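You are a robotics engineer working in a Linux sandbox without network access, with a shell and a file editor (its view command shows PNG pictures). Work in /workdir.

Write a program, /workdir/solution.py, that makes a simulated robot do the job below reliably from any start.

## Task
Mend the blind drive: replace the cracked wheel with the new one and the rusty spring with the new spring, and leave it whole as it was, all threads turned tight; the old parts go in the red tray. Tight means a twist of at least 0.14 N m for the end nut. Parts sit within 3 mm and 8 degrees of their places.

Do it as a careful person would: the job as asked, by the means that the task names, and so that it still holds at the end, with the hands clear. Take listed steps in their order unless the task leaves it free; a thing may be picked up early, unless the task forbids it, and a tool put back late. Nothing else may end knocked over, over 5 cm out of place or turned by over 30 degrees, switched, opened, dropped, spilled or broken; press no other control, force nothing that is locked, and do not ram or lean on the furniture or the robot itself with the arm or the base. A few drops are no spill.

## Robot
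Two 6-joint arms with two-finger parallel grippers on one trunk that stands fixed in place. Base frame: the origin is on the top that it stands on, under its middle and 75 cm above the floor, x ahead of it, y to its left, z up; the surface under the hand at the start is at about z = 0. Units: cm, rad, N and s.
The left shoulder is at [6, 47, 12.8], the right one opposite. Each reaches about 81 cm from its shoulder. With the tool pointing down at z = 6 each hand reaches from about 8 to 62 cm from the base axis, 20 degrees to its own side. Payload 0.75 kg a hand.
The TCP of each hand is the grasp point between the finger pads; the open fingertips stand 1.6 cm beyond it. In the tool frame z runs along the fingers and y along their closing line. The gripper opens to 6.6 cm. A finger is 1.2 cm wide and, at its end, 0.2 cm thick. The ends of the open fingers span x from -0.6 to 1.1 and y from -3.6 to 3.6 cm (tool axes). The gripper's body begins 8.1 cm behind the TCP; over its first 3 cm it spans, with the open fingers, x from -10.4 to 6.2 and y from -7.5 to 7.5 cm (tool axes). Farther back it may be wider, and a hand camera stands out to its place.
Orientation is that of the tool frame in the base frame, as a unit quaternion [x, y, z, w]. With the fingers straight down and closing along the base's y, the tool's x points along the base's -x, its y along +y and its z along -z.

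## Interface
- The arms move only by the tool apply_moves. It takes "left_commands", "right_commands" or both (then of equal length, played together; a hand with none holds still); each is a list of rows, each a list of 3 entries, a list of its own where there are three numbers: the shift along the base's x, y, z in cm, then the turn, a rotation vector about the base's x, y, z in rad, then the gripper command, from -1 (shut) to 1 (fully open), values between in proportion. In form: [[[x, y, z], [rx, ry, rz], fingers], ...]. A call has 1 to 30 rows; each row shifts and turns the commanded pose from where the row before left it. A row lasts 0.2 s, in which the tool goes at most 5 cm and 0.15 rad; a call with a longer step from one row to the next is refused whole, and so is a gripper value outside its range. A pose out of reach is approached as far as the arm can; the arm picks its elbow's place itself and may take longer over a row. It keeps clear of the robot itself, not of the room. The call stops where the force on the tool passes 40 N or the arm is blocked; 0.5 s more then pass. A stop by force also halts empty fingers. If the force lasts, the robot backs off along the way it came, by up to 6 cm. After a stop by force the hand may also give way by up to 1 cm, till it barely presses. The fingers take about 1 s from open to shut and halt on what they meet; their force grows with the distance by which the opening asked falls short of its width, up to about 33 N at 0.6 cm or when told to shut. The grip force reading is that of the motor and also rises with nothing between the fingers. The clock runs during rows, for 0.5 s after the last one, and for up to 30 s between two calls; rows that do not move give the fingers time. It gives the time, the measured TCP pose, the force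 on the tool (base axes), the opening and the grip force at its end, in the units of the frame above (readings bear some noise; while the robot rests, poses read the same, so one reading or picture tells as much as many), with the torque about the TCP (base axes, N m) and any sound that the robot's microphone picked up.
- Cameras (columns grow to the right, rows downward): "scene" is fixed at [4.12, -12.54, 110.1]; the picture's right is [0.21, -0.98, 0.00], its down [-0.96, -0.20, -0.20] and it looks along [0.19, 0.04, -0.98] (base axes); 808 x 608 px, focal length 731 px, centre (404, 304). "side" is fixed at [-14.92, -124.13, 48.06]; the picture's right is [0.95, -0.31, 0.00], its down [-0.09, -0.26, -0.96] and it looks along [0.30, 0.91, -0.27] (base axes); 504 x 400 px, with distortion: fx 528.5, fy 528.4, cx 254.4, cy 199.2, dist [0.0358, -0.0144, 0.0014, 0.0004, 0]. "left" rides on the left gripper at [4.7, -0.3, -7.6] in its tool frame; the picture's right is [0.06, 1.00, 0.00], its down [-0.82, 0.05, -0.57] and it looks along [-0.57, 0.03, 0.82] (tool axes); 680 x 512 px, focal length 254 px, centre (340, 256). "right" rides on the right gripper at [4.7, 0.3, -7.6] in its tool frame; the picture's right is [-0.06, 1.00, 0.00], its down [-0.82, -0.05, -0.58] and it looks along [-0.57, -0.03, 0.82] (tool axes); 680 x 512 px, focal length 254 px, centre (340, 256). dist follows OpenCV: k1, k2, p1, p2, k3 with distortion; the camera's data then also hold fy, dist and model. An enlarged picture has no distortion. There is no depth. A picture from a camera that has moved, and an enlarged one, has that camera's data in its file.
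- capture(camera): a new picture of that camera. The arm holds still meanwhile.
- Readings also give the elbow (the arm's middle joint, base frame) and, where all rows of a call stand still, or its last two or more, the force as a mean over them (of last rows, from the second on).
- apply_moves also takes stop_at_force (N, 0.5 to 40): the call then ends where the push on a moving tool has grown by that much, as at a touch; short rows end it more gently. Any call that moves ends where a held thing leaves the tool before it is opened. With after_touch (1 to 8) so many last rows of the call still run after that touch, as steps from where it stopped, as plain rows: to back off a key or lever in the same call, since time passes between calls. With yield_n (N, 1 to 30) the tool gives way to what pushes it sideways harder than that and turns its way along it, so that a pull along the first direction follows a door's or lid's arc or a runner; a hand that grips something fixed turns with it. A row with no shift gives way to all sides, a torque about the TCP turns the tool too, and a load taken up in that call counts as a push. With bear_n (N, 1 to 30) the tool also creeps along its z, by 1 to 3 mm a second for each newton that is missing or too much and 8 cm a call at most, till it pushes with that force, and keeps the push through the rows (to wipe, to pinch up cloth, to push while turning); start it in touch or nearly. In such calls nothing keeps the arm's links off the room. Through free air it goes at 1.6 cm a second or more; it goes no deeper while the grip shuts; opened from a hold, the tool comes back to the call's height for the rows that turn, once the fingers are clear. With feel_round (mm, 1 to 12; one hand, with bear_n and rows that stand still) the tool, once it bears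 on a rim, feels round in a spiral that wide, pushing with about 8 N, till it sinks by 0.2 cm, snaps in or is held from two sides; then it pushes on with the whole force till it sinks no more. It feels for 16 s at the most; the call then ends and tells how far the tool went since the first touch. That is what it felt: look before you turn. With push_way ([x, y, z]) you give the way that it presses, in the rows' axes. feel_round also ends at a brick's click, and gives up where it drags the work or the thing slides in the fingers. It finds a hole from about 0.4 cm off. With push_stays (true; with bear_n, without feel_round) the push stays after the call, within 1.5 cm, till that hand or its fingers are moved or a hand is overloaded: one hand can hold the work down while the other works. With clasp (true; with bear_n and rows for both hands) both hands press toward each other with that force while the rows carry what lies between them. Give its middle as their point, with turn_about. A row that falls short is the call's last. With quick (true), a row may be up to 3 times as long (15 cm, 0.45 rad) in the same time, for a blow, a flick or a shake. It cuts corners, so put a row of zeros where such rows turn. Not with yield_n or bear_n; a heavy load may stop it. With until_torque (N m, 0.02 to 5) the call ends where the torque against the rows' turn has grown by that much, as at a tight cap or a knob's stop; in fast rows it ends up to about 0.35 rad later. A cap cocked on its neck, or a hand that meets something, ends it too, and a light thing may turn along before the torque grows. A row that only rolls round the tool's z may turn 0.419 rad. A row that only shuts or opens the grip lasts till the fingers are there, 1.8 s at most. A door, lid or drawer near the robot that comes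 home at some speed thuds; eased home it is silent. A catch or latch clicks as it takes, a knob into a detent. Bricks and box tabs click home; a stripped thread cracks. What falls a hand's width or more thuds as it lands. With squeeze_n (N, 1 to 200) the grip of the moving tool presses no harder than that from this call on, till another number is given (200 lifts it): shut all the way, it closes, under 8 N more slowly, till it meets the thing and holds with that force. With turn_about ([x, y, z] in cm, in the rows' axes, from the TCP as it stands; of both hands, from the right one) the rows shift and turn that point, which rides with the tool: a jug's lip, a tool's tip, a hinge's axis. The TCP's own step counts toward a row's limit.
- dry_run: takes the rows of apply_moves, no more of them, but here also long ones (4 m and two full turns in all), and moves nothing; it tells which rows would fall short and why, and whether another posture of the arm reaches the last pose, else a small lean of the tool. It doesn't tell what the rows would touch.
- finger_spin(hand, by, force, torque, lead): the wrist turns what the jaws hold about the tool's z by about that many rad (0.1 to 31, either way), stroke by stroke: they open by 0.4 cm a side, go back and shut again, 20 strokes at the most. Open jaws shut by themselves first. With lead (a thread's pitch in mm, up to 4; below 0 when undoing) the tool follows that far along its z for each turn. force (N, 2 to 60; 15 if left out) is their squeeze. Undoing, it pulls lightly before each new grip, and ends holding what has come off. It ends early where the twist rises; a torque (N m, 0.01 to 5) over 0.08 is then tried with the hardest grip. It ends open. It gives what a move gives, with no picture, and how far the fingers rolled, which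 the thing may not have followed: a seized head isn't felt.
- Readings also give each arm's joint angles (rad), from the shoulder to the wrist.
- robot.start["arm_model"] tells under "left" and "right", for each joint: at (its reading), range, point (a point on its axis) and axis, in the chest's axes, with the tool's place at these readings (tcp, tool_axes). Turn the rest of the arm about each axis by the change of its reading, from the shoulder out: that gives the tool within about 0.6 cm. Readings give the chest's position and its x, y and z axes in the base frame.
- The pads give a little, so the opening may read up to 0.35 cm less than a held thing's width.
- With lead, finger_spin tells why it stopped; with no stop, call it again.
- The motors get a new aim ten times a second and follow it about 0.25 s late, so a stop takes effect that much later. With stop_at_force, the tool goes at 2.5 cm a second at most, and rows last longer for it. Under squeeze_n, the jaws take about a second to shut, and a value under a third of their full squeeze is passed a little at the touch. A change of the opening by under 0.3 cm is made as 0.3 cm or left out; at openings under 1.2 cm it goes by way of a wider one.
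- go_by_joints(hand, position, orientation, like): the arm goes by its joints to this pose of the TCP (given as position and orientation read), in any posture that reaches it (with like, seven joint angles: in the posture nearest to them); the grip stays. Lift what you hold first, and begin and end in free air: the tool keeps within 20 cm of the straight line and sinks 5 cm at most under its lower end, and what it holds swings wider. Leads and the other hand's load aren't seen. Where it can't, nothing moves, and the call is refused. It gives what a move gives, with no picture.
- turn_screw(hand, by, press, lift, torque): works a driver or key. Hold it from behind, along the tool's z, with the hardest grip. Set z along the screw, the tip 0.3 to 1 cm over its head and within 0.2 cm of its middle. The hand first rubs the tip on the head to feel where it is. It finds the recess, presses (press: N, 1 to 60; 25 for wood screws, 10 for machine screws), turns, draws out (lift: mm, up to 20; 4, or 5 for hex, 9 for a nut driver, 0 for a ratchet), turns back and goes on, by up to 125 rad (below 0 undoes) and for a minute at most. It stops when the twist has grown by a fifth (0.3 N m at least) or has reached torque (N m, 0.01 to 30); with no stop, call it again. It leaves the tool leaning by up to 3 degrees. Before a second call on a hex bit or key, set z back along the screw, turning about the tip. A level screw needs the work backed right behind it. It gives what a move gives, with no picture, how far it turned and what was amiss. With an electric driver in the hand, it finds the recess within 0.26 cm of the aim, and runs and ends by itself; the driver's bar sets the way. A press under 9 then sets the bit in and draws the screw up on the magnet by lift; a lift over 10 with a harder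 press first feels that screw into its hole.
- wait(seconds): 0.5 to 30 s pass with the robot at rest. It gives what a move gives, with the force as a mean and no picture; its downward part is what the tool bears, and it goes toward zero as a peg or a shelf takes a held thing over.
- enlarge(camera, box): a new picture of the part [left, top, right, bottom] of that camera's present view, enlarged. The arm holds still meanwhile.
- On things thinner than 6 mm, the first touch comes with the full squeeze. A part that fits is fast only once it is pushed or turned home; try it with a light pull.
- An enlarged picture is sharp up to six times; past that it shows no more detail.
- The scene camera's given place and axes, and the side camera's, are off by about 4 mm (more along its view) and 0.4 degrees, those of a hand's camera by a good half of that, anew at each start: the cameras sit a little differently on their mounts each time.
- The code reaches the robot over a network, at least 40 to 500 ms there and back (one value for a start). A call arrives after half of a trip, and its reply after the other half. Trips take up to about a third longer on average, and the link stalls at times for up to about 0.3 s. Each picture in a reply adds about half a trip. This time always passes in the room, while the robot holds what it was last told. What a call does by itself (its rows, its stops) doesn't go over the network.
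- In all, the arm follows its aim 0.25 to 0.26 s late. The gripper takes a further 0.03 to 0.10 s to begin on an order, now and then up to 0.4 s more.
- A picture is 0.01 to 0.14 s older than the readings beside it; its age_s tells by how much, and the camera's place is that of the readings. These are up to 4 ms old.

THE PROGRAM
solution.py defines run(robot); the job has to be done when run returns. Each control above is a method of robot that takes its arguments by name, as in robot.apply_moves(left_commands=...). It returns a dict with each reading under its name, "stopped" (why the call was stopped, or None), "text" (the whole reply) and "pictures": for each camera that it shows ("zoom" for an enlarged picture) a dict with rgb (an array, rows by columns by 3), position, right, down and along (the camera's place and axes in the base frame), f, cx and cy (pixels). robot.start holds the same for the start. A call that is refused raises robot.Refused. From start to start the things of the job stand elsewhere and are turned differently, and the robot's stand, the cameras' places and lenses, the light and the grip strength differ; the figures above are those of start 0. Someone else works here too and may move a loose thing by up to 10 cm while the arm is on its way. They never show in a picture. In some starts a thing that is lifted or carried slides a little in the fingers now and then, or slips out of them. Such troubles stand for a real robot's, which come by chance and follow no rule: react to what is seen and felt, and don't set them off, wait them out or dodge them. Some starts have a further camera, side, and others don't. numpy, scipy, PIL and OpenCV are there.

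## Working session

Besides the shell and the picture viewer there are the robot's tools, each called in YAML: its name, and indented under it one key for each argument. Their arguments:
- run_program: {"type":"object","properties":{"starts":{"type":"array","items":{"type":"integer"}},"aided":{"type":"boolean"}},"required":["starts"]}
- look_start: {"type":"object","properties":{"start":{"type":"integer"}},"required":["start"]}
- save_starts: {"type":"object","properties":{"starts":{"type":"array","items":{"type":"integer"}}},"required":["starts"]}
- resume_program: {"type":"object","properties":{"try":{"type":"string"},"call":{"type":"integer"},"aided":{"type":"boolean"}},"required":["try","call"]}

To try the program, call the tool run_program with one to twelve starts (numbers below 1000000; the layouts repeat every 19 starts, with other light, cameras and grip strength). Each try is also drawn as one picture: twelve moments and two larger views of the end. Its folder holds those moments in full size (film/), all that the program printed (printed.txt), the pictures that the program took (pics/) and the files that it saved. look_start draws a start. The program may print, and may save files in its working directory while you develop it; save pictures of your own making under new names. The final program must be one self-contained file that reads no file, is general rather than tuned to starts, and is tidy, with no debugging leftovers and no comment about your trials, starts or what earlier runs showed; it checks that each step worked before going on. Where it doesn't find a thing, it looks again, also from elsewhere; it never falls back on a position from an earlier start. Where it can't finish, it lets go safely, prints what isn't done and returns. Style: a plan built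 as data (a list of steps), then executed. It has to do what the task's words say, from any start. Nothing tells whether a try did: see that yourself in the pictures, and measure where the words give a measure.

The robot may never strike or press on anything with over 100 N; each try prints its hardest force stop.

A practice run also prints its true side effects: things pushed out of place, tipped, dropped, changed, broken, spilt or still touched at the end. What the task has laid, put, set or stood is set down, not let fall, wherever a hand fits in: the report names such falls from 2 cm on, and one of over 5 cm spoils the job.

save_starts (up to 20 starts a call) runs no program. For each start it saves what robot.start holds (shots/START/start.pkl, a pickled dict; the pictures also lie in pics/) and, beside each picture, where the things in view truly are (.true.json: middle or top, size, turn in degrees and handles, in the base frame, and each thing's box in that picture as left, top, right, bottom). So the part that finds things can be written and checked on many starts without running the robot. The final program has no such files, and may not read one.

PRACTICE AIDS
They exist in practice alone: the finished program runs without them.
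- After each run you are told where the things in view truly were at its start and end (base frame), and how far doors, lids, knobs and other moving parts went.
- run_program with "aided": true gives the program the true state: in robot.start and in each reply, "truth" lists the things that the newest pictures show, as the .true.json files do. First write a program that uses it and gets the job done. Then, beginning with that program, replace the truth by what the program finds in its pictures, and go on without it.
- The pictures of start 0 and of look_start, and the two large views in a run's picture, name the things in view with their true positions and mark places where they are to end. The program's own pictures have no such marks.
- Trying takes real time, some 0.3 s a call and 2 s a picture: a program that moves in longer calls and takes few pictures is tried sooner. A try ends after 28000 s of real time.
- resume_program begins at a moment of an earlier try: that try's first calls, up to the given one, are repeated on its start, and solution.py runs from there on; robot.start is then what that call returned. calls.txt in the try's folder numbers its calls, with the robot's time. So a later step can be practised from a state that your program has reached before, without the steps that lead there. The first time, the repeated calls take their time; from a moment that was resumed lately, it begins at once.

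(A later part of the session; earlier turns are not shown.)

```bash
cd /workdir && cat src/e_arm.py src/h_plan.py
```

```text
# ---------------------------------------------------------------- one arm

CRUISE = 16.5                       # height of the TCP at which any held part clears the pin
ROLL_LIMIT, LEAST_BEND, MOST_BEND = 2.95, 0.25, 2.1
WRIST = np.array([0, 0, 20.0])      # from the TCP of a lowered hand to its wrist
LINK = 30.3                         # length of the upper arm, and of the forearm
REACH, NEAREST = 58.8, 18.5         # of the wrist from the shoulder, and from the shoulder's axis
INWARD_LIMIT = 1.33                 # how far the shoulder turns toward the trunk
LEEWAY = 1.2                        # how far the arm can go beyond what is planned with
BASE_RADIUS = 13.3                  # of the space round an arm's base that these corners of its hand stay out of
HAND_CORNERS = np.vstack([corners((0, -3.3, 0), (0, 3.3, 0)), corners((-1.3, -4.8, -4.8), (2, 4.8, -4.8)),
                          (4.5, 0, -10)])


class Trouble(Exception):
    """A step did not work out."""


class Arm:
    """Moves a hand to true poses in spite of soft, sticking joints and offset readings.

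    Each joint rests below its aim by a sag and follows it only outside a band of friction.
    Both are learnt on the way, and every aim is set ahead by them.
    """

    def __init__(self, robot, side):
        self.robot, self.side = robot, side
        self.chain = Chain(robot.start, side)
        self.shoulder = self.chain.points[1]
        self.inward = -np.sign(self.shoulder[1])
        self.offsets = np.zeros(6)                  # true joint angles less the read ones
        self.sag = np.array([0, -17, -8, 0, -2, 0]) * 1e-3
        self.band = np.array([6, 10.5, 8, 2, 2, 5]) * 1e-3
        self.play_cover = np.diag(np.array([1, 5, 4, 2, 3, 2, 1.5, 2.5, 2, 1, 1, 2]) * 1e-3) ** 2
        self.aim = None                             # commanded joint angles, while they are known
        self.asked = FULL_OPENING                   # commanded opening
        self.load = None                            # the part in the fingers
        self.note(robot.start)
        self.lens = Lens(robot, side)
        picture = self.lens.first
        self.told_mount = inv(picture.camera) @ self.hand
        fingers = picture.lock(finger_outline, [self.hand @ shift(z=z) for z in (-0.4, 0, 0.4)], 0.8,
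                               (0.5, 0.5, 0.5, 0.004, 0.004, 0.004), (30, 30))
        self.mount = inv(picture.camera) @ (fingers.pose if fingers.support > 0.6 else self.hand)

    def note(self, reply):
        reading = {key[len(self.side) + 1:]: value for key, value in reply.items() if key.startswith(self.side + '_')}
        read = pose(Rotation.from_quat(reading['orientation']).as_matrix(), reading['position'])
        self.joints = self.chain.solve(read, self.chain.joints_of(reading['joint angles']))
        self.opening, self.elbow = reading['opening'], np.array(reading['elbow'])
        self.twist, self.upthrust = read[:3, 2] @ reading['wrist_torque'], reading['wrist_force'][2]
        return reply

    @property
    def hand(self):
        return self.chain.place(self.joints + self.offsets)

    @property
    def camera(self):
        return self.hand @ inv(self.mount)

    def bodies(self):
        """Corners of boxes round the arm's links and its gripper."""
        cube = corners((-4, -4, -4), (4, 4, 4))
        pivots = [self.shoulder, self.elbow, apply(self.hand, -WRIST)]
        links = [np.vstack([start + cube, end + cube]) for start, end in zip(pivots, pivots[1:])]
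        return links + [apply(self.hand, corners(*box)) for box in gripper_boxes(self.opening)]

    def bearing(self, wrists):
        """Distance from the shoulder's axis and inward angle of wrist places, each with its limit."""
        x, y, z = np.moveaxis(wrists - self.shoulder, -1, 0)
        radius = np.hypot(x, y)
        return (radius, np.sqrt(np.maximum(REACH ** 2 - z ** 2, 0)),
                np.arctan2(self.inward * y, x), INWARD_LIMIT + self.offsets[0] - LEEWAY / radius)

    def spare(self, wrists):
        """How far these places of the wrist lie within the arm's range."""
        radius, reach, angle, limit = self.bearing(wrists)
        return np.min([reach - radius, radius - NEAREST, (limit - angle) * radius], 0)

    def bend(self, hand):
        """The wrist's angle from the forearm down to the fingers."""
        away = apply(hand, -WRIST) - self.shoulder
        slope = np.arcsin(unit(away)[2]) - np.arccos(min(norm(away) / (2 * LINK), 1))
        return slope + np.arctan2(-hand[2, 2], hand[:2, 2] @ unit(away[:2]))

    def spare_for(self, hand):
        """How far a hand pose lies within the range of the arm and of its wrist, and clear of the arm's base."""
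        from_base = norm((apply(hand, HAND_CORNERS) - self.shoulder)[:, :2], axis=1).min()
        bend = min(self.bend(hand) - LEAST_BEND, MOST_BEND - self.bend(self.raised(hand, CRUISE)))
        return min(self.spare(apply(hand, -WRIST)), from_base - BASE_RADIUS, WRIST[2] * bend)

    def raised(self, hand, height, margin=0.0):
        """A hand pose at another height, drawn sideways into the arm's range."""
        hand = shift(z=height - hand[2, 3]) @ hand
        wrist = apply(hand, -WRIST)
        radius, reach, angle, limit = self.bearing(wrist)
        radius = np.clip(radius, NEAREST, reach - margin)
        return shift(*(self.polar(radius, min(angle, limit)) - wrist)[:2]) @ hand

    def polar(self, radius, angle, height=0.0):
        return np.r_[self.shoulder[:2] + radius * np.array([np.cos(angle), self.inward * np.sin(angle)]), height]

    def facing(self, place, roll=0.0):
        """The lowered hand at a place, with its wrist rolled this far."""
        away = place - self.shoulder
        return pointing_down(place, np.arctan2(away[1], away[0]) + roll)

    def joints_for(self, goal, near):
        """Read joint angles that truly give the goal, the wrist's roll kept within its range."""
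        change = goal[:3, :3].T @ self.chain.place(near + self.offsets)[:3, :3]
        unroll = np.arctan2(change[1, 0] - change[0, 1], change[0, 0] + change[1, 1])
        joints = self.chain.solve(goal @ spin(unroll), near + self.offsets) - self.offsets
        joints[5] = np.clip((joints[5] + unroll + np.pi) % (2 * np.pi) - np.pi, -ROLL_LIMIT, ROLL_LIMIT)
        return joints

    def take_charge(self):
        """If the arm's aim is not known, give it an absolute one from which rows can be reckoned."""
        if self.aim is None:
            goal = self.chain.place(self.joints + self.sag)
            self.note(self.robot.go_by_joints(hand=self.side, position=goal[:3, 3].tolist(),
                                              orientation=Rotation.from_matrix(goal[:3, :3]).as_quat().tolist()))
            self.aim = self.chain.solve(goal, self.joints)

    def play(self, steps, **options):
        """Play shifts and turns as rows. Gives the reason if they were stopped, and then the aim is not known."""
        aim, self.aim = self.aim, None
        grip = min(2 * self.asked / FULL_OPENING - 1, 1)
        rows = [[step[:3], step[3:], grip] for step in np.round(steps, 6).tolist()]
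        for first in range(0, len(rows), 30):
            reply = self.note(self.robot.apply_moves(**{self.side + '_commands': rows[first:first + 30]}, **options))
            if reply['stopped']:
                return reply['stopped']
        self.aim = aim

    def steps_to(self, aims, turn_a_row=0.145):
        """Shifts and turns that take the aim through sets of joint angles."""
        frames = [self.chain.place(self.aim)]
        for aim in aims:
            way = self.chain.forward(aim)[1] @ (aim - self.aim)
            count = int(max(norm(way[:3]) / 4.5, norm(way[3:]) / turn_a_row)) + 1
            frames += [self.chain.place(joints) for joints in np.linspace(self.aim, aim, count + 1)[1:]]
            self.aim = aim
        return [gap(to, start) for start, to in zip(frames, frames[1:])]

    def move(self, *goals, pace=3.0, free=True):
        """Go through the goals in straight lines, by about pace cm a row. Not free: in touch with something."""
        self.take_charge()
        start = joints = self.joints
        push = np.clip(self.aim - joints - self.sag, -self.band, self.band)
        run, aims = np.zeros(6), []
        for goal in goals:
            if self.spare(apply(goal, -WRIST)) < -LEEWAY:
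                raise Trouble(f'the {self.side} arm does not reach so far')
            first, last = joints, self.joints_for(goal, joints)
            ends = [self.chain.place(np.r_[(end + self.offsets)[:5], 0]) for end in (first, last)]
            way = gap(*ends)
            count = int(1.3 * max(norm(way[:3]) / pace, norm(way[3:]) / 0.11, abs(last - first)[5] / 0.11)) + 1
            for share in np.arange(1, count + 1) / count:
                share -= 0.05 * np.sin(2 * np.pi * share)
                ahead = self.chain.solve(between(*ends, share), np.r_[(joints + self.offsets)[:5], 0]) - self.offsets
                ahead[5] = first[5] + (last - first)[5] * share
                step, joints = ahead - joints, ahead
                run = np.where(run * step > 0, run + step, step)
                push = np.clip(push + 10 * step, -self.band, self.band)
                aims.append(joints + self.sag + push)
        stopped = self.play(self.steps_to(aims + aims[-1:]))
        miss = (self.hand - goals[-1])[:3, 3]
        if stopped or norm(miss) > 3 or (free and miss[2] > 1.1 and self.upthrust > 10):
            self.aim = None
            raise Trouble(f"the {self.side} arm was stopped: {stopped or 'it fell short'}")
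        if free:
            self.learn_play(start, push, run)

    def learn_play(self, start, push, run):
        travel = norm((self.joints - start)[1:3])
        self.play_cover += np.diag(np.r_[np.array([0, 1, 1, 0, 0.3, 0]) * 0.015 * travel + 0.0007, [0.0003] * 6]) ** 2
        way, lag = np.sign(push), self.aim - self.joints
        surprise = lag - self.sag - way * self.band
        went = (abs(run) > 0.01) | ((self.joints - start) * way > 0.0015) | (surprise * way > 0)
        slid = went & (abs(push) >= self.band)
        if slid.any():
            spread = inv(self.chain.forward(self.joints)[1]) * [0.02, 0.02, 0.02, 0.003, 0.003, 0.003]
            noise = (spread @ spread.T + 0.0007 ** 2 * np.eye(6))[slid][:, slid]
            play, self.play_cover = kalman(np.r_[self.sag, self.band], self.play_cover,
                                           np.hstack([np.eye(6), np.diag(way)])[slid], surprise[slid], noise)
            self.sag, self.band = play[:6], np.clip(play[6:], 0.0005, 0.03)
        self.sag = np.clip(self.sag, lag - self.band - 0.003, lag + self.band + 0.003)

    def travel(self, goal, pace=3.0):
        """Go to a pose, by way of the cruising height unless it is near."""
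        way = gap(goal, self.hand)
        far = norm(way[:2]) > 2 or norm(way[3:]) > 0.6
        low_ends = [end for end in (self.hand, goal) if far and end[2, 3] < CRUISE - 0.3]
        self.move(*[self.raised(end, CRUISE) for end in low_ends], goal, pace=pace)

    def approach(self, goal, heights):
        """Come down on a pose in ever shorter stages, each of which corrects the last."""
        stages = [shift(z=height) @ goal for height in heights]
        for stage in stages:
            self.travel(stage, pace=0.8)
        for _ in range(3):
            if norm((stages[-1] - self.hand)[:3, 3] * [1, 1, 0.6]) > 0.11:
                self.move(stages[-1])

    def touch_down(self, goal, depth):
        """Go down from a pose, by so much at most, till the hand is held up. Tells whether it was."""
        for below in np.arange(0, depth + 0.6, 0.3):
            self.move(shift(z=-below) @ goal, pace=0.5, free=False)
            if self.hand[2, 3] > goal[2, 3] - below + 0.33:
                self.ease()
                return True
        return False

    def ease(self):
        """Stop pushing: aim at where the arm is."""
        self.take_charge()
        self.play(self.steps_to([self.joints + self.sag]))

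    def roll(self, angle, rise=0.0, turn_a_row=0.4, **options):
        """Roll the wrist while rising. Tells whether that was stopped."""
        self.take_charge()
        end = self.chain.solve(shift(z=rise) @ self.chain.place(self.aim), self.aim) + [0, 0, 0, 0, 0, angle]
        return bool(self.play(self.steps_to([end, end], turn_a_row), **options))

    def set_fingers(self, opening, **options):
        """Open to so many cm; 0 shuts."""
        self.asked = opening
        self.play(np.zeros((2, 6)), **options)

    def look(self, points=None):
        """A picture from the hand's camera, enlarged to just show the points if any are given."""
        picture = self.lens.take(self.camera, points)
        self.joints = self.chain.solve(picture.camera @ self.told_mount, self.joints)
        picture.camera = self.camera
        return picture.without(*[apply(self.hand, body) for body in finger_bodies(self.opening)])

    def past_load(self, picture):
        """The picture less what the held part covers."""
        return picture.without(apply(self.hand @ self.load.pose, self.load.shape.rims(0.1))) if self.load else picture

    def look_past_load(self, points=None):
        return self.past_load(self.look(points))


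class Calibration:
    """Keeps the block's pose, the joint offsets and the camera mounts in step with all views of the block."""

    def __init__(self, arms):
        self.arms, self.block = arms, None
        offsets, mount = np.radians([1.5, 1.5, 1.5, 4, 4, 3]), [0.04, 0.04, 0.05, 0.005, 0.005, 0.005]
        self.cover = np.diag(np.r_[0, 0, 0, np.tile(np.r_[offsets, mount], len(arms))] ** 2)
        self.last_joints = {arm.side: arm.joints for arm in arms}

    def doubt_block(self, distance, angle):
        self.cover[:3, :3] += np.diag([distance, distance, angle]) ** 2

    def update(self, arm, fit):
        first = 3 + 12 * self.arms.index(arm)
        own, seen = np.r_[0:3, first:first + 12], inv(arm.camera) @ fit.pose
        travel = norm((arm.joints - self.last_joints[arm.side])[:5])
        self.last_joints[arm.side] = arm.joints
        self.cover[own[3:9], own[3:9]] += (0.0005 + 0.008 * travel) ** 2

        def varied(change):
            block = shift(*change[:2]) @ self.block @ spin(change[2])
            return block, arm.offsets + change[3:9], nudged(arm.mount, change[9:])

        def miss(change):
            block, offsets, mount = varied(change)
            return step_between(mount @ inv(arm.chain.place(arm.joints + offsets)) @ block, seen)

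        noise = 4 * inv(fit.weight) + np.diag([0.01, 0.01, 0.02, 0.001, 0.001, 0.001]) ** 2
        change = np.zeros(len(self.cover))
        for _ in range(3):
            left, slope = miss(change[own]), np.zeros((6, len(change)))
            slope[:, own] = np.array([left - miss(change[own] + 1e-4 * axis) for axis in np.eye(15)]).T / 1e-4
            change, cover = kalman(0 * change, self.cover, slope, left + slope @ change, noise)
        self.cover, self.block = cover, varied(change[own])[0]
        for each, step in zip(self.arms, change[3:].reshape(-1, 12)):
            each.offsets, each.mount = each.offsets + step[:6], nudged(each.mount, step[6:])
# ---------------------------------------------------------------- the job

PLAN = [
    ('new wheel', 'table', 'find the new wheel'),
    ('new spring', 'table', 'find the new spring'),
    ('end nut', 'table', 'undo the end nut and lay it aside'),
    ('brass collar', 'table', 'lay the brass collar aside'),
    ('tube adapter', 'table', 'lay the tube adapter aside'),
    ('rusty spring', 'tray', 'put the rusty spring in the tray'),
    ('cracked wheel', 'tray', 'put the cracked wheel in the tray'),
    ('new wheel', 'pin', 'fit the new wheel'),
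    ('new spring', 'pin', 'fit the new spring'),
    ('tube adapter', 'pin', 'put the tube adapter back'),
    ('brass collar', 'pin', 'put the brass collar back'),
    ('end nut', 'pin', 'put the end nut back'),
    ('end nut', 'tight', 'turn the end nut tight'),
]


def run(robot):
    fitter = Fitter(robot)
    for number, (name, goal, _) in enumerate(PLAN):
        try:
            fitter.carry_out(fitter.parts[name], goal)
        except Trouble as trouble:
            print(f"{trouble}. Not done: {'; '.join(words for _, _, words in PLAN[number:])}.")
            break
    else:
        print('The blind drive is mended.')
    try:
        fitter.stand_back()
    except (Trouble, robot.Refused) as trouble:
        print(f'The hands are not clear: {trouble}.')
```

```bash
cd /workdir && cat src/f_bench.py
```

```text
# ---------------------------------------------------------------- what is where

CELL = 0.4
AREA = grid(np.arange(-2, 50, CELL), np.arange(-54, 54, CELL))      # the part of the table that the arms work on
REGIONS = [corners((*low, 0), (*high, 3))                           # its parts, the likeliest first
           for low, high in (((9, -2), (45, 46)), ((9, -42), (45, 6)), ((-2, 0), (14, 40)), ((-2, -40), (14, 0)))]
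LOOKOUTS = [(28, 0.3), (22, 1.2), (34, 1.0), (46, 1.0), (44, 0.45)]  # distance from the shoulder, angle inward
SLOPES = arc(0.22, 0, count=6)[:, :3]                               # tilts of a part that rests on the mat's edge
LEANS = np.arange(-5, 6) * 0.15
EASY_GAIN, FULL_GAIN = 6, 15        # how much farther a leaning hand reaches with ease, and at most


@dataclass(eq=False)
class Part:
    name: str
    shape: Shape
    warm: bool                      # brown or yellow, rather than grey or white
    place: str = 'unknown'          # or: pin, likely pin, hand, table, tray
    pose: np.ndarray = None         # in the frame of the block, of the hand, or else of the base
    offered: bool = False           # it was offered to the pin since it was last gripped
    dropped: bool = False           # it may have come to rest any way up, or on the block
    fallen: bool = False            # it lies on its side or its head, or was picked up so
    tight: bool = False

    @property
    def width(self):
        return 2 * self.shape.radius - 0.1 if self.fallen else self.shape.width

    @property
    def depth(self):
        """How far the fingers reach down over it."""
        return self.shape.radius + 1 if self.fallen else self.shape.height - self.shape.tip

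    def put(self, place, where):
        self.place, self.pose, self.fallen = place, where, tilt_of(where) > 0.5

    def reached(self, goal):
        return {'table': self.place == 'table' and not self.dropped, 'tray': self.place == 'tray', 'tight': self.tight,
                'pin': self.place == 'pin' and self.pose[2, 3] < self.shape.landing + 0.35}[goal]

    def hands(self, frame):
        """Hand poses that take it where it lies at frame or, if it is held, stand it there as upright as can be."""
        if self.place != 'hand':
            upright_grasps = [frame @ turn @ self.shape.grasp(lean) for turn in TURNS for lean in LEANS]
            return self.shape.side_grasps(frame, LEANS) if self.fallen else upright_grasps
        grasp = inv(self.pose)
        if self.fallen:
            closing_line = grasp[:3, 1] * np.copysign(1, -grasp[2, 0])
            grasp = self.shape.resting(max(lean_of(grasp) - LEANS[-1], 0) * closing_line) @ grasp
        return [frame @ turn @ grasp for turn in TURNS]

    def looks_right(self, picture, fit, support):
        if fit.support < support:
            return False
        colours, seen = picture.colours(apply(fit.pose, self.shape.skin(picture.eye(fit.pose))))
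        red, _, blue = colours[seen].sum(0)
        return seen.any() and (red > 1.32 * blue) == self.warm


def reds(picture, points):
    """For each point, 1 if it is seen red, -1 if it is seen in another colour, and 0 if it is not seen."""
    colours, seen = picture.colours(points)
    return np.where(colours[..., 0] > 1.5 * colours[..., 1:].max(-1), 1, -1).astype(np.float32) * seen


def greens(tones):
    return tones @ [-1, 2, -1] > 0.2


def ground_at(picture, points):
    """The height of what most of the points are seen on: the tray's floor, the mat or the bare table."""
    if reds(picture, points).mean() > 0:
        return MAT + TRAY_FLOOR
    return MAT if greens(np.log(picture.colours(points)[0] + 15)).mean() > 0.42 else 0.0


def tray_in(picture, yaw):
    """The pose, turned within a right angle of yaw, at which the tray covers the most red; None if too little."""
    votes = reds(picture, AREA + [0, 0, MAT + TRAY_RIM - 0.4])
    around, most, best = grid(*[np.arange(-21, 22) * CELL] * 2), 0.3, None
    for turn in yaw + np.arange(-30, 30) * np.pi / 60:
        stencil = np.clip((TRAY_HALF - abs(around @ rot([0, 0, turn]))[..., :2]).min(-1) / CELL + 0.5, 0, 1)
        shares = cv2.filter2D(votes, -1, stencil / stencil.sum(), borderType=cv2.BORDER_CONSTANT)
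        if shares.max() > most:
            most, best = shares.max(), shift(*AREA.reshape(-1, 3)[shares.argmax(), :2], MAT) @ spin(turn)
    return best


def room_in(picture):
    """For each cell of the area, how far the plain ground reaches round it, and how far the green mat."""
    colours, seen = picture.colours(AREA + [0, 0, MAT])
    tone = cv2.GaussianBlur(np.log(colours + 15), (0, 0), 0.6)
    plain = cv2.morphologyEx(tone, cv2.MORPH_GRADIENT, np.ones((3, 3))).max(-1) < 0.2
    return [cv2.distanceTransform(cells.astype(np.uint8), cv2.DIST_L2, 5) * CELL
            for cells in (seen & plain, greens(tone))]


def tiles(spacing):
    low, high = AREA[0, 0, :2] + spacing / 2, AREA[-1, -1, :2]
    places = grid(*[np.arange(start, end, spacing) for start, end in zip(low, high)])
    return [shift(x, y, MAT) for x, y, _ in places.reshape(-1, 3)]


class Bench:
    """What is known of the things on the table, and the looks that keep it up to date."""

    def __init__(self, robot):
        self.robot, self.lens = robot, Lens(robot, 'scene')
        self.arms = [Arm(robot, side) for side in ('left', 'right')]
        self.calibration = Calibration(self.arms)
        self.introduced = set()                     # the arms that have seen the block where it now stands
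        self.active = set(self.arms)                # the arms that are not at home
        self.tray, self.tray_known = spin(np.pi / 2), False
        self.misses = []                            # parts, each with a place where a hand did not find it
        self.first_view = None                      # the scene before anything was moved
        self.bad_spots = []                         # places where a part could not be set down
        self.parts = {name: Part(name, shape, warm, *(('pin', shift(z=shape.seat)) if fitted else ()))
                      for name, shape, warm, fitted in PARTS}

    @property
    def block(self):
        return self.calibration.block

    def at(self, *places):
        return [part for part in self.parts.values() if part.place in places]

    def nearest_arm(self, frame):
        return max(self.arms, key=lambda arm: arm.spare(frame[:3, 3] + WRIST))

    def pin_tubes(self):
        """The solids on the pin's axis, in the block's frame."""
        return [tube for part in self.at('pin', 'likely pin') for tube in part.shape.tubes_at(part.pose[2, 3])]

    def in_tray(self, places):
        return (abs(apply(inv(self.tray), places)[..., :2]) < TRAY_HALF).all(-1)

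    def lies_firm(self, shape, frame):
        """Tells whether a part at frame would rest on the block or the ground, neither sunk in nor afloat."""
        on_block = (abs(shape.middle(inv(self.block) @ frame)[:2]) < BLOCK_HALF).all()
        return abs(shape.lowest(frame) - (MAT + BLOCK_TOP if on_block else 0.4)) < 1

    def obstacles(self, skip):
        loose = [apply(part.pose, part.shape.rims()) for part in self.at('table', 'tray') if part is not skip]
        return np.vstack([TRUNK_POINTS, apply(self.block, BLOCK_POINTS), apply(self.tray, TRAY_POINTS), *loose])

    def hand_for(self, arm, part, frame):
        """The hand pose for a part at frame that is in range and clear of things, with little roll or lean."""
        obstacles = self.obstacles(part)

        def merit(hand):
            clear = clearance(hand, part.width + 1.4, obstacles)
            roll = step_between(arm.facing(apply(hand, -WRIST)), hand)[5]
            return (min(clear, 2) + 3 * min(clear, 0) + 4 * min(arm.spare_for(hand), 0)
                    - 0.3 * abs(roll) - 8 * lean_of(inv(frame) @ hand))

        return max(part.hands(frame), key=merit)

    # ------------------------------------------------------------ taking turns

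    def send_home(self, but=None):
        for arm in self.arms:
            if arm in self.active and arm is not but:
                arm.travel(arm.facing(arm.polar(22, 0.15, 21)))
                self.active.remove(arm)

    def call_up(self, arm):
        """Give an arm the table to itself."""
        self.send_home(but=arm)
        self.active.add(arm)

    def use(self, arm):
        """Call up an arm and see that it is calibrated on the block."""
        if self.block is None:
            self.find_block()
        self.call_up(arm)
        if arm not in self.introduced:
            arm.travel(arm.raised(arm.facing(self.block[:3, 3]), 19.6, 3))
            turns = [flip + turn for flip in (0, np.pi) for turn in (-0.1, -0.05, 0, 0.05, 0.1)]
            guesses = [shift(z=z) @ self.block @ spin(turn) for turn in turns for z in (-1, 0, 1)]
            self.take_bearings(arm, arm.look(), guesses, 5)
            self.see_block(arm)
            self.introduced.add(arm)

    # ------------------------------------------------------------ searching the whole area

    def scene(self, points=None):
        """A picture from the scene camera, enlarged to just show the points if any are given."""
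        return self.lens.take(self.lens.first.camera, points)

    def viewpoints(self):
        """The scene camera, then each hand's at its lookouts; with each, the regions that it shows well."""
        self.send_home()
        yield self.scene, REGIONS
        for arm, (distance, angle) in product(self.arms, LOOKOUTS):
            self.call_up(arm)
            arm.travel(arm.facing(arm.polar(distance, angle, 22)))
            yield arm.look_past_load, [arm.polar(distance, angle) + corners((-12, -12, 0), (12, 12, 3))]

    def find_block(self):
        for look, _ in self.viewpoints():
            picture = look()
            self.first_view = self.first_view or picture
            spacing = np.clip(0.16 * picture.camera[2, 3], 6, 14)
            guesses = [tile @ spin(step * np.pi / 24) for tile in tiles(spacing) for step in range(48)]
            fits = picture.search(block_outline(self.pin_tubes()), guesses, 0.6 * spacing, (2, 2, 1, .05, .05, .1), 20)
            if fits and fits[0].support > 0.7 and fits[0].count > 200:
                self.calibration.block = shift(z=MAT - fits[0].pose[2, 3]) @ upright(fits[0].pose)
                self.calibration.doubt_block(1, 0.05)
                return
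        raise Trouble('the block is nowhere to be seen')

    def find_tray(self):
        for look, _ in self.viewpoints():
            if self.note_tray(look()):
                return
        raise Trouble('the tray is nowhere to be seen')

    def note_tray(self, picture):
        tray = tray_in(picture, rotvec(self.tray[:3, :3])[2])
        self.tray_known = tray is not None
        if self.tray_known:
            for part in self.at('tray'):
                part.pose = tray @ inv(self.tray) @ part.pose
            self.tray = tray
        return self.tray_known

    def without_known(self, picture, bodies):
        """A coarse picture less the parts that are placed, and less these bodies of the block."""
        known = [apply(part.pose, part.shape.rims(0.2)) for part in self.at('table', 'tray')]
        return picture.without(*known, *[apply(self.block, body) for body in bodies]).coarser(16, AREA.mean((0, 1)))

    def worth_a_visit(self, part, frame):
        """Tells whether a hand reaches a sighting, and has not been there twice in vain."""
        place = frame[:3, 3]
        return (self.nearest_arm(frame).spare(place + WRIST + [0, 0, 6]) > -FULL_GAIN
                and sum(missed is part and norm((at - place)[:2]) < 2 for missed, at in self.misses) < 2)

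    def sightings(self, picture, part):
        """Poses at which a picture may show a part standing."""
        picture, poses = self.without_known(picture, BLOCK_BODIES), []
        for fit in picture.search(part.shape.outline(), tiles(5), 3, (1, 1, 0.3, 0.15, 0.15, 0.001), 30):
            if (fit.count > 70 and part.looks_right(picture, fit, 0.45) and self.worth_a_visit(part, fit.pose)
                    and all(norm((other - fit.pose)[:3, 3]) > 2 for other in poses)):
                poses.append(upright(fit.pose))
        return poses[:4]

    def find_part(self, part):
        """Search for a part. A sighting counts only if an enlarged picture bears it out."""
        for look, regions in self.viewpoints():
            for frame in (frame for region in regions for frame in self.sightings(look(region), part)):
                if self.measure(look(apply(frame, part.shape.rims(1))), part, [frame], SLOPES, 0.8) is not None:
                    return part.put('table', frame)
        self.find_fallen(part)

    def find_fallen(self, part):
        """Search for a part that may lie any way up, where the scene has changed since the start."""
        self.send_home()
        now, outline, rests, fits = self.scene(), part.shape.even_outline(), part.shape.rests(), []
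        for region in REGIONS:
            picture = self.without_known(self.scene(region), PIN_BODIES)
            for tile in tiles(7):
                for fit in picture.search(outline, [tile @ rest for rest in rests], 4, (1, 1, 1, 0.15, 0.15, 0.3), 3):
                    skin = apply(fit.pose, part.shape.skin(picture.eye(fit.pose)))
                    change = norm(now.colours(skin)[0] - self.first_view.colours(skin)[0], axis=1).mean()
                    if (change > 16 and fit.count > 50 and part.looks_right(picture, fit, 0.6)
                            and self.worth_a_visit(part, fit.pose)):
                        fits.append(fit)
        if not fits:
            self.misses.clear()
            raise Trouble(f'the {part.name} is nowhere to be seen')
        part.dropped = True
        part.put('table', max(fits, key=Fit.merit).pose)

    def free_spot(self, part, holder, taker):
        """A plain place, well away from all else, where one arm can put a part and it or the other can take it."""
        places, radius = AREA + [0, 0, MAT], part.shape.radius
        clear = cKDTree(self.obstacles(part)[:, :2]).query(AREA[..., :2])[0] - radius
        from_pin = norm(places - self.block[:3, 3], axis=-1)
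        spare = {arm: arm.spare(places + WRIST + [0, 0, 6]) for arm in self.arms}
        allowed = ((clear > 2) & (from_pin > 9) & (spare[holder] > 0) & (spare[taker] > 1 - EASY_GAIN)
                   & (AREA[..., 0] < 38) & (abs(AREA[..., 1]) < 38) & ~self.in_tray(places))
        for spot in self.bad_spots:
            allowed &= norm(places - spot, axis=-1) > 4
        in_the_way = sum(np.clip(spare[arm] + 8, 0, 4) for arm in self.arms if arm not in (holder, taker))
        merit = (np.minimum(clear, 5) + np.minimum(spare[holder], FULL_GAIN if part.fallen else 2)
                 + np.minimum(spare[taker], 2) - 0.7 * in_the_way - 0.1 * from_pin)
        for wanted, hindrance in ((2.0, 3), (1.0, np.inf)):
            room, mat = room_in(self.scene().without(*[body for arm in self.arms for body in arm.bodies()]))
            fits = allowed & (room > radius + wanted) & (in_the_way < hindrance)
            if fits.any():
                return places[fits][(merit + np.minimum(room, 5) + 0.8 * np.minimum(mat, 6))[fits].argmax()]
            self.send_home()
        raise Trouble(f'there is no room for the {part.name}')

    # ------------------------------------------------------------ close looks

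    def take_bearings(self, arm, picture, guesses, reach):
        """Fit the block in a hand's picture and correct the calibration by it."""
        fit = arm.past_load(picture).lock(block_outline(self.pin_tubes()), guesses, reach,
                                          (2, 2, 2, 0.1, 0.1, 0.1), (11, 40))
        if fit.support < 0.5 or fit.count < 100:
            self.calibration.block, self.introduced = None, set()
            raise Trouble('the block is not where it was')
        if abs(step_between(self.block, fit.pose)[5]) > np.pi / 2:
            self.calibration.block = self.block @ spin(np.pi)
        self.calibration.update(arm, fit)

    def see_block(self, arm):
        """Take bearings from an enlarged picture of the block, which also shows any held part."""
        points = [apply(self.block, body) for body in BLOCK_BODIES]
        held = [apply(arm.hand @ arm.load.pose, arm.load.shape.rims(0.4))] if arm.load else []
        picture = arm.look(np.vstack(points + held))
        self.take_bearings(arm, picture, [self.block @ spin(turn) for turn in (-0.05, 0, 0.05)], 1.5)
        picture.camera = arm.camera
        return picture

    def see_guard(self, arm):
        """Tells whether the chain guard lies in its place."""
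        picture = arm.look_past_load(apply(self.block, BLOCK_BODIES[1])).coarser(40, self.block[:3, 3])
        fit = picture.fit(guard_outline, self.block, (5, 4, 3, 2), (0.05, 0.05, 0.03, 0.003, 0.003, 0.003))
        return fit.support > 0.6

    @staticmethod
    def measure(picture, part, frames, tilts, reach, others=(), give=0.08, support=0.48):
        """The pose of a part that lies within reach of one of the frames, or None.

        Its tilt is theirs, give or take so much, unless one of the further tilts fits clearly better.
        """
        shape = part.shape
        turns, turn = (np.arange(8) * np.pi / 40, 0.3) if shape.lobed else ([0], 0.001)

        def best_fit(tilts, give):
            guesses = [frame @ pose(rot(tilt)) @ spin(angle) for frame, tilt, angle in product(frames, tilts, turns)]
            fit = picture.lock(shape.outline(others), guesses, reach, (0.5, 0.5, 0.5, give, give, turn), (25, 55))
            edge_on = unit(picture.eye(fit.pose))[2] < 0.1      # then its rings would match any straight line
            return Fit(fit.pose) if edge_on else fit

        fit = best_fit([np.zeros(3)], 0.01 if shape.coiled else give)
        if len(tilts) and not shape.coiled:
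            tilted = best_fit(tilts, 0.08)
            fit = tilted if tilted.count > 1.15 * fit.count else fit
        return fit.pose if fit.count > 30 and part.looks_right(picture, fit, support) else None

    def see_on_pin(self, arm, part, rises=(0,)):
        """Look at the block and measure a part on top of its stack. Tells whether the part is there."""
        self.calibration.doubt_block(0.15, 0.01)
        picture, height = self.see_block(arm), part.pose[2, 3]
        others = [(radius, low - height, high - height, bore) for radius, low, high, bore in BARE_PIN]
        frames = [self.block @ shift(z=rise) @ upright(part.pose) for rise in rises]
        seen = self.measure(picture, part, frames, [], 0.3, others)
        if seen is None or norm((inv(self.block) @ seen)[:2, 3]) > 0.4:
            part.place = 'likely pin'
            return False
        part.put('pin', inv(self.block) @ seen)
        return True

    def see_in_hand(self, arm):
        """Look at the block and measure how the held part sits in the fingers."""
        part, picture = arm.load, self.see_block(arm)
        if part.shape.coiled:
            return
        closing_line = inv(part.pose)[:3, 1]
        seen = self.measure(picture, part, [arm.hand @ shift(z=slide) @ part.pose for slide in (0, 0.5)],
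                            [-0.2 * closing_line, 0.2 * closing_line], 0.6)
        if seen is None:
            raise Trouble('it is not seen in the fingers')
        part.pose = inv(arm.hand) @ seen

    def look_at(self, arm, part, above):
        """A picture of a loose part from at least so far above the hand's pose for it, and clear of other things."""
        hand = self.hand_for(arm, part, part.pose if part.fallen else upright(part.pose))
        obstacles = self.obstacles(part)
        views = [arm.raised(hand, max(hand[2, 3] + above, 7) + more) for more in (0, 2, 4, 6)]
        arm.asked = FULL_OPENING
        arm.travel(next((view for view in views if clearance(view, FULL_OPENING, obstacles) > 0.3), views[-1]))
        return arm.look(apply(part.pose, part.shape.rims(2.5)))

    def where_it_stands(self, picture, part):
        """The pose of an upright part near its place, or None."""
        seen = self.measure(picture, part, [upright(part.pose)], SLOPES, 2.5, give=0.015, support=0.4)
        if seen is not None and part.shape.coiled:
            ground = ground_at(picture, apply(seen, arc(part.shape.radius + 0.7, 0)[:, :3]))
            ray = (seen - picture.camera)[:3, 3]
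            seen = shift(*ray / ray[2] * (np.clip(seen[2, 3], ground - 0.15, ground + 0.15) - seen[2, 3])) @ seen
        return seen if seen is None or tilt_of(seen) > 0.09 else upright(seen)

    def how_it_lies(self, picture, part):
        """The pose of a dropped part near its place, whichever way up it is, or None."""
        shape, spread = part.shape, (0.5, 0.5, 0.5, 0.15, 0.15, 0.3)
        outline, middle = shape.even_outline(), shape.middle(part.pose)
        grounds = (MAT, MAT + BLOCK_TOP) if norm((middle - self.block[:3, 3])[:2]) < 10 else (MAT / 2,)
        coarse, fine = (picture.coarser(detail / shape.radius, middle) for detail in (24, 60))
        guesses = [shift(*middle[:2], ground) @ rest for ground in grounds for rest in shape.rests()]
        fits = [fine.fit(outline, fit.pose, (5, 4, 3, 2), spread)
                for fit in coarse.search(outline, guesses, 2.5, spread, 30)[:12]]
        fits = [fit for fit in fits
                if fit.count > 40 and part.looks_right(picture, fit, 0.45) and self.lies_firm(shape, fit.pose)]
        if fits:
            seen = max(fits, key=Fit.merit).pose
            other_way = seen[:3, 2] @ part.pose[:3, 2] < -0.5
            return shape.turned_over(seen) if other_way and np.pi not in shape.falls else seen

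    def inspect(self, arm, part):
        """Measure a loose part from close by. A dropped one is seen again from the hand's new pose for it."""
        self.use(arm)
        for above in (7, 3, 2):
            dropped = part.dropped
            picture = self.look_at(arm, part, above if dropped else 2)
            seen = self.how_it_lies(picture, part) if dropped else self.where_it_stands(picture, part)
            if seen is None:
                part.place = 'unknown'
                self.misses.append((part, part.pose[:3, 3]))
                raise Trouble('it is not where it was')
            middle = part.shape.middle(seen)
            on_red = reds(picture, arc(part.shape.radius + 0.7, MAT + TRAY_FLOOR, middle)[:, :3]).mean() > 0
            part.put('tray' if on_red and self.in_tray(middle) else 'table', seen)
            part.dropped = part.fallen or seen[2, 3] > MAT + 0.7 * BLOCK_TOP
            if not dropped:
                return
```

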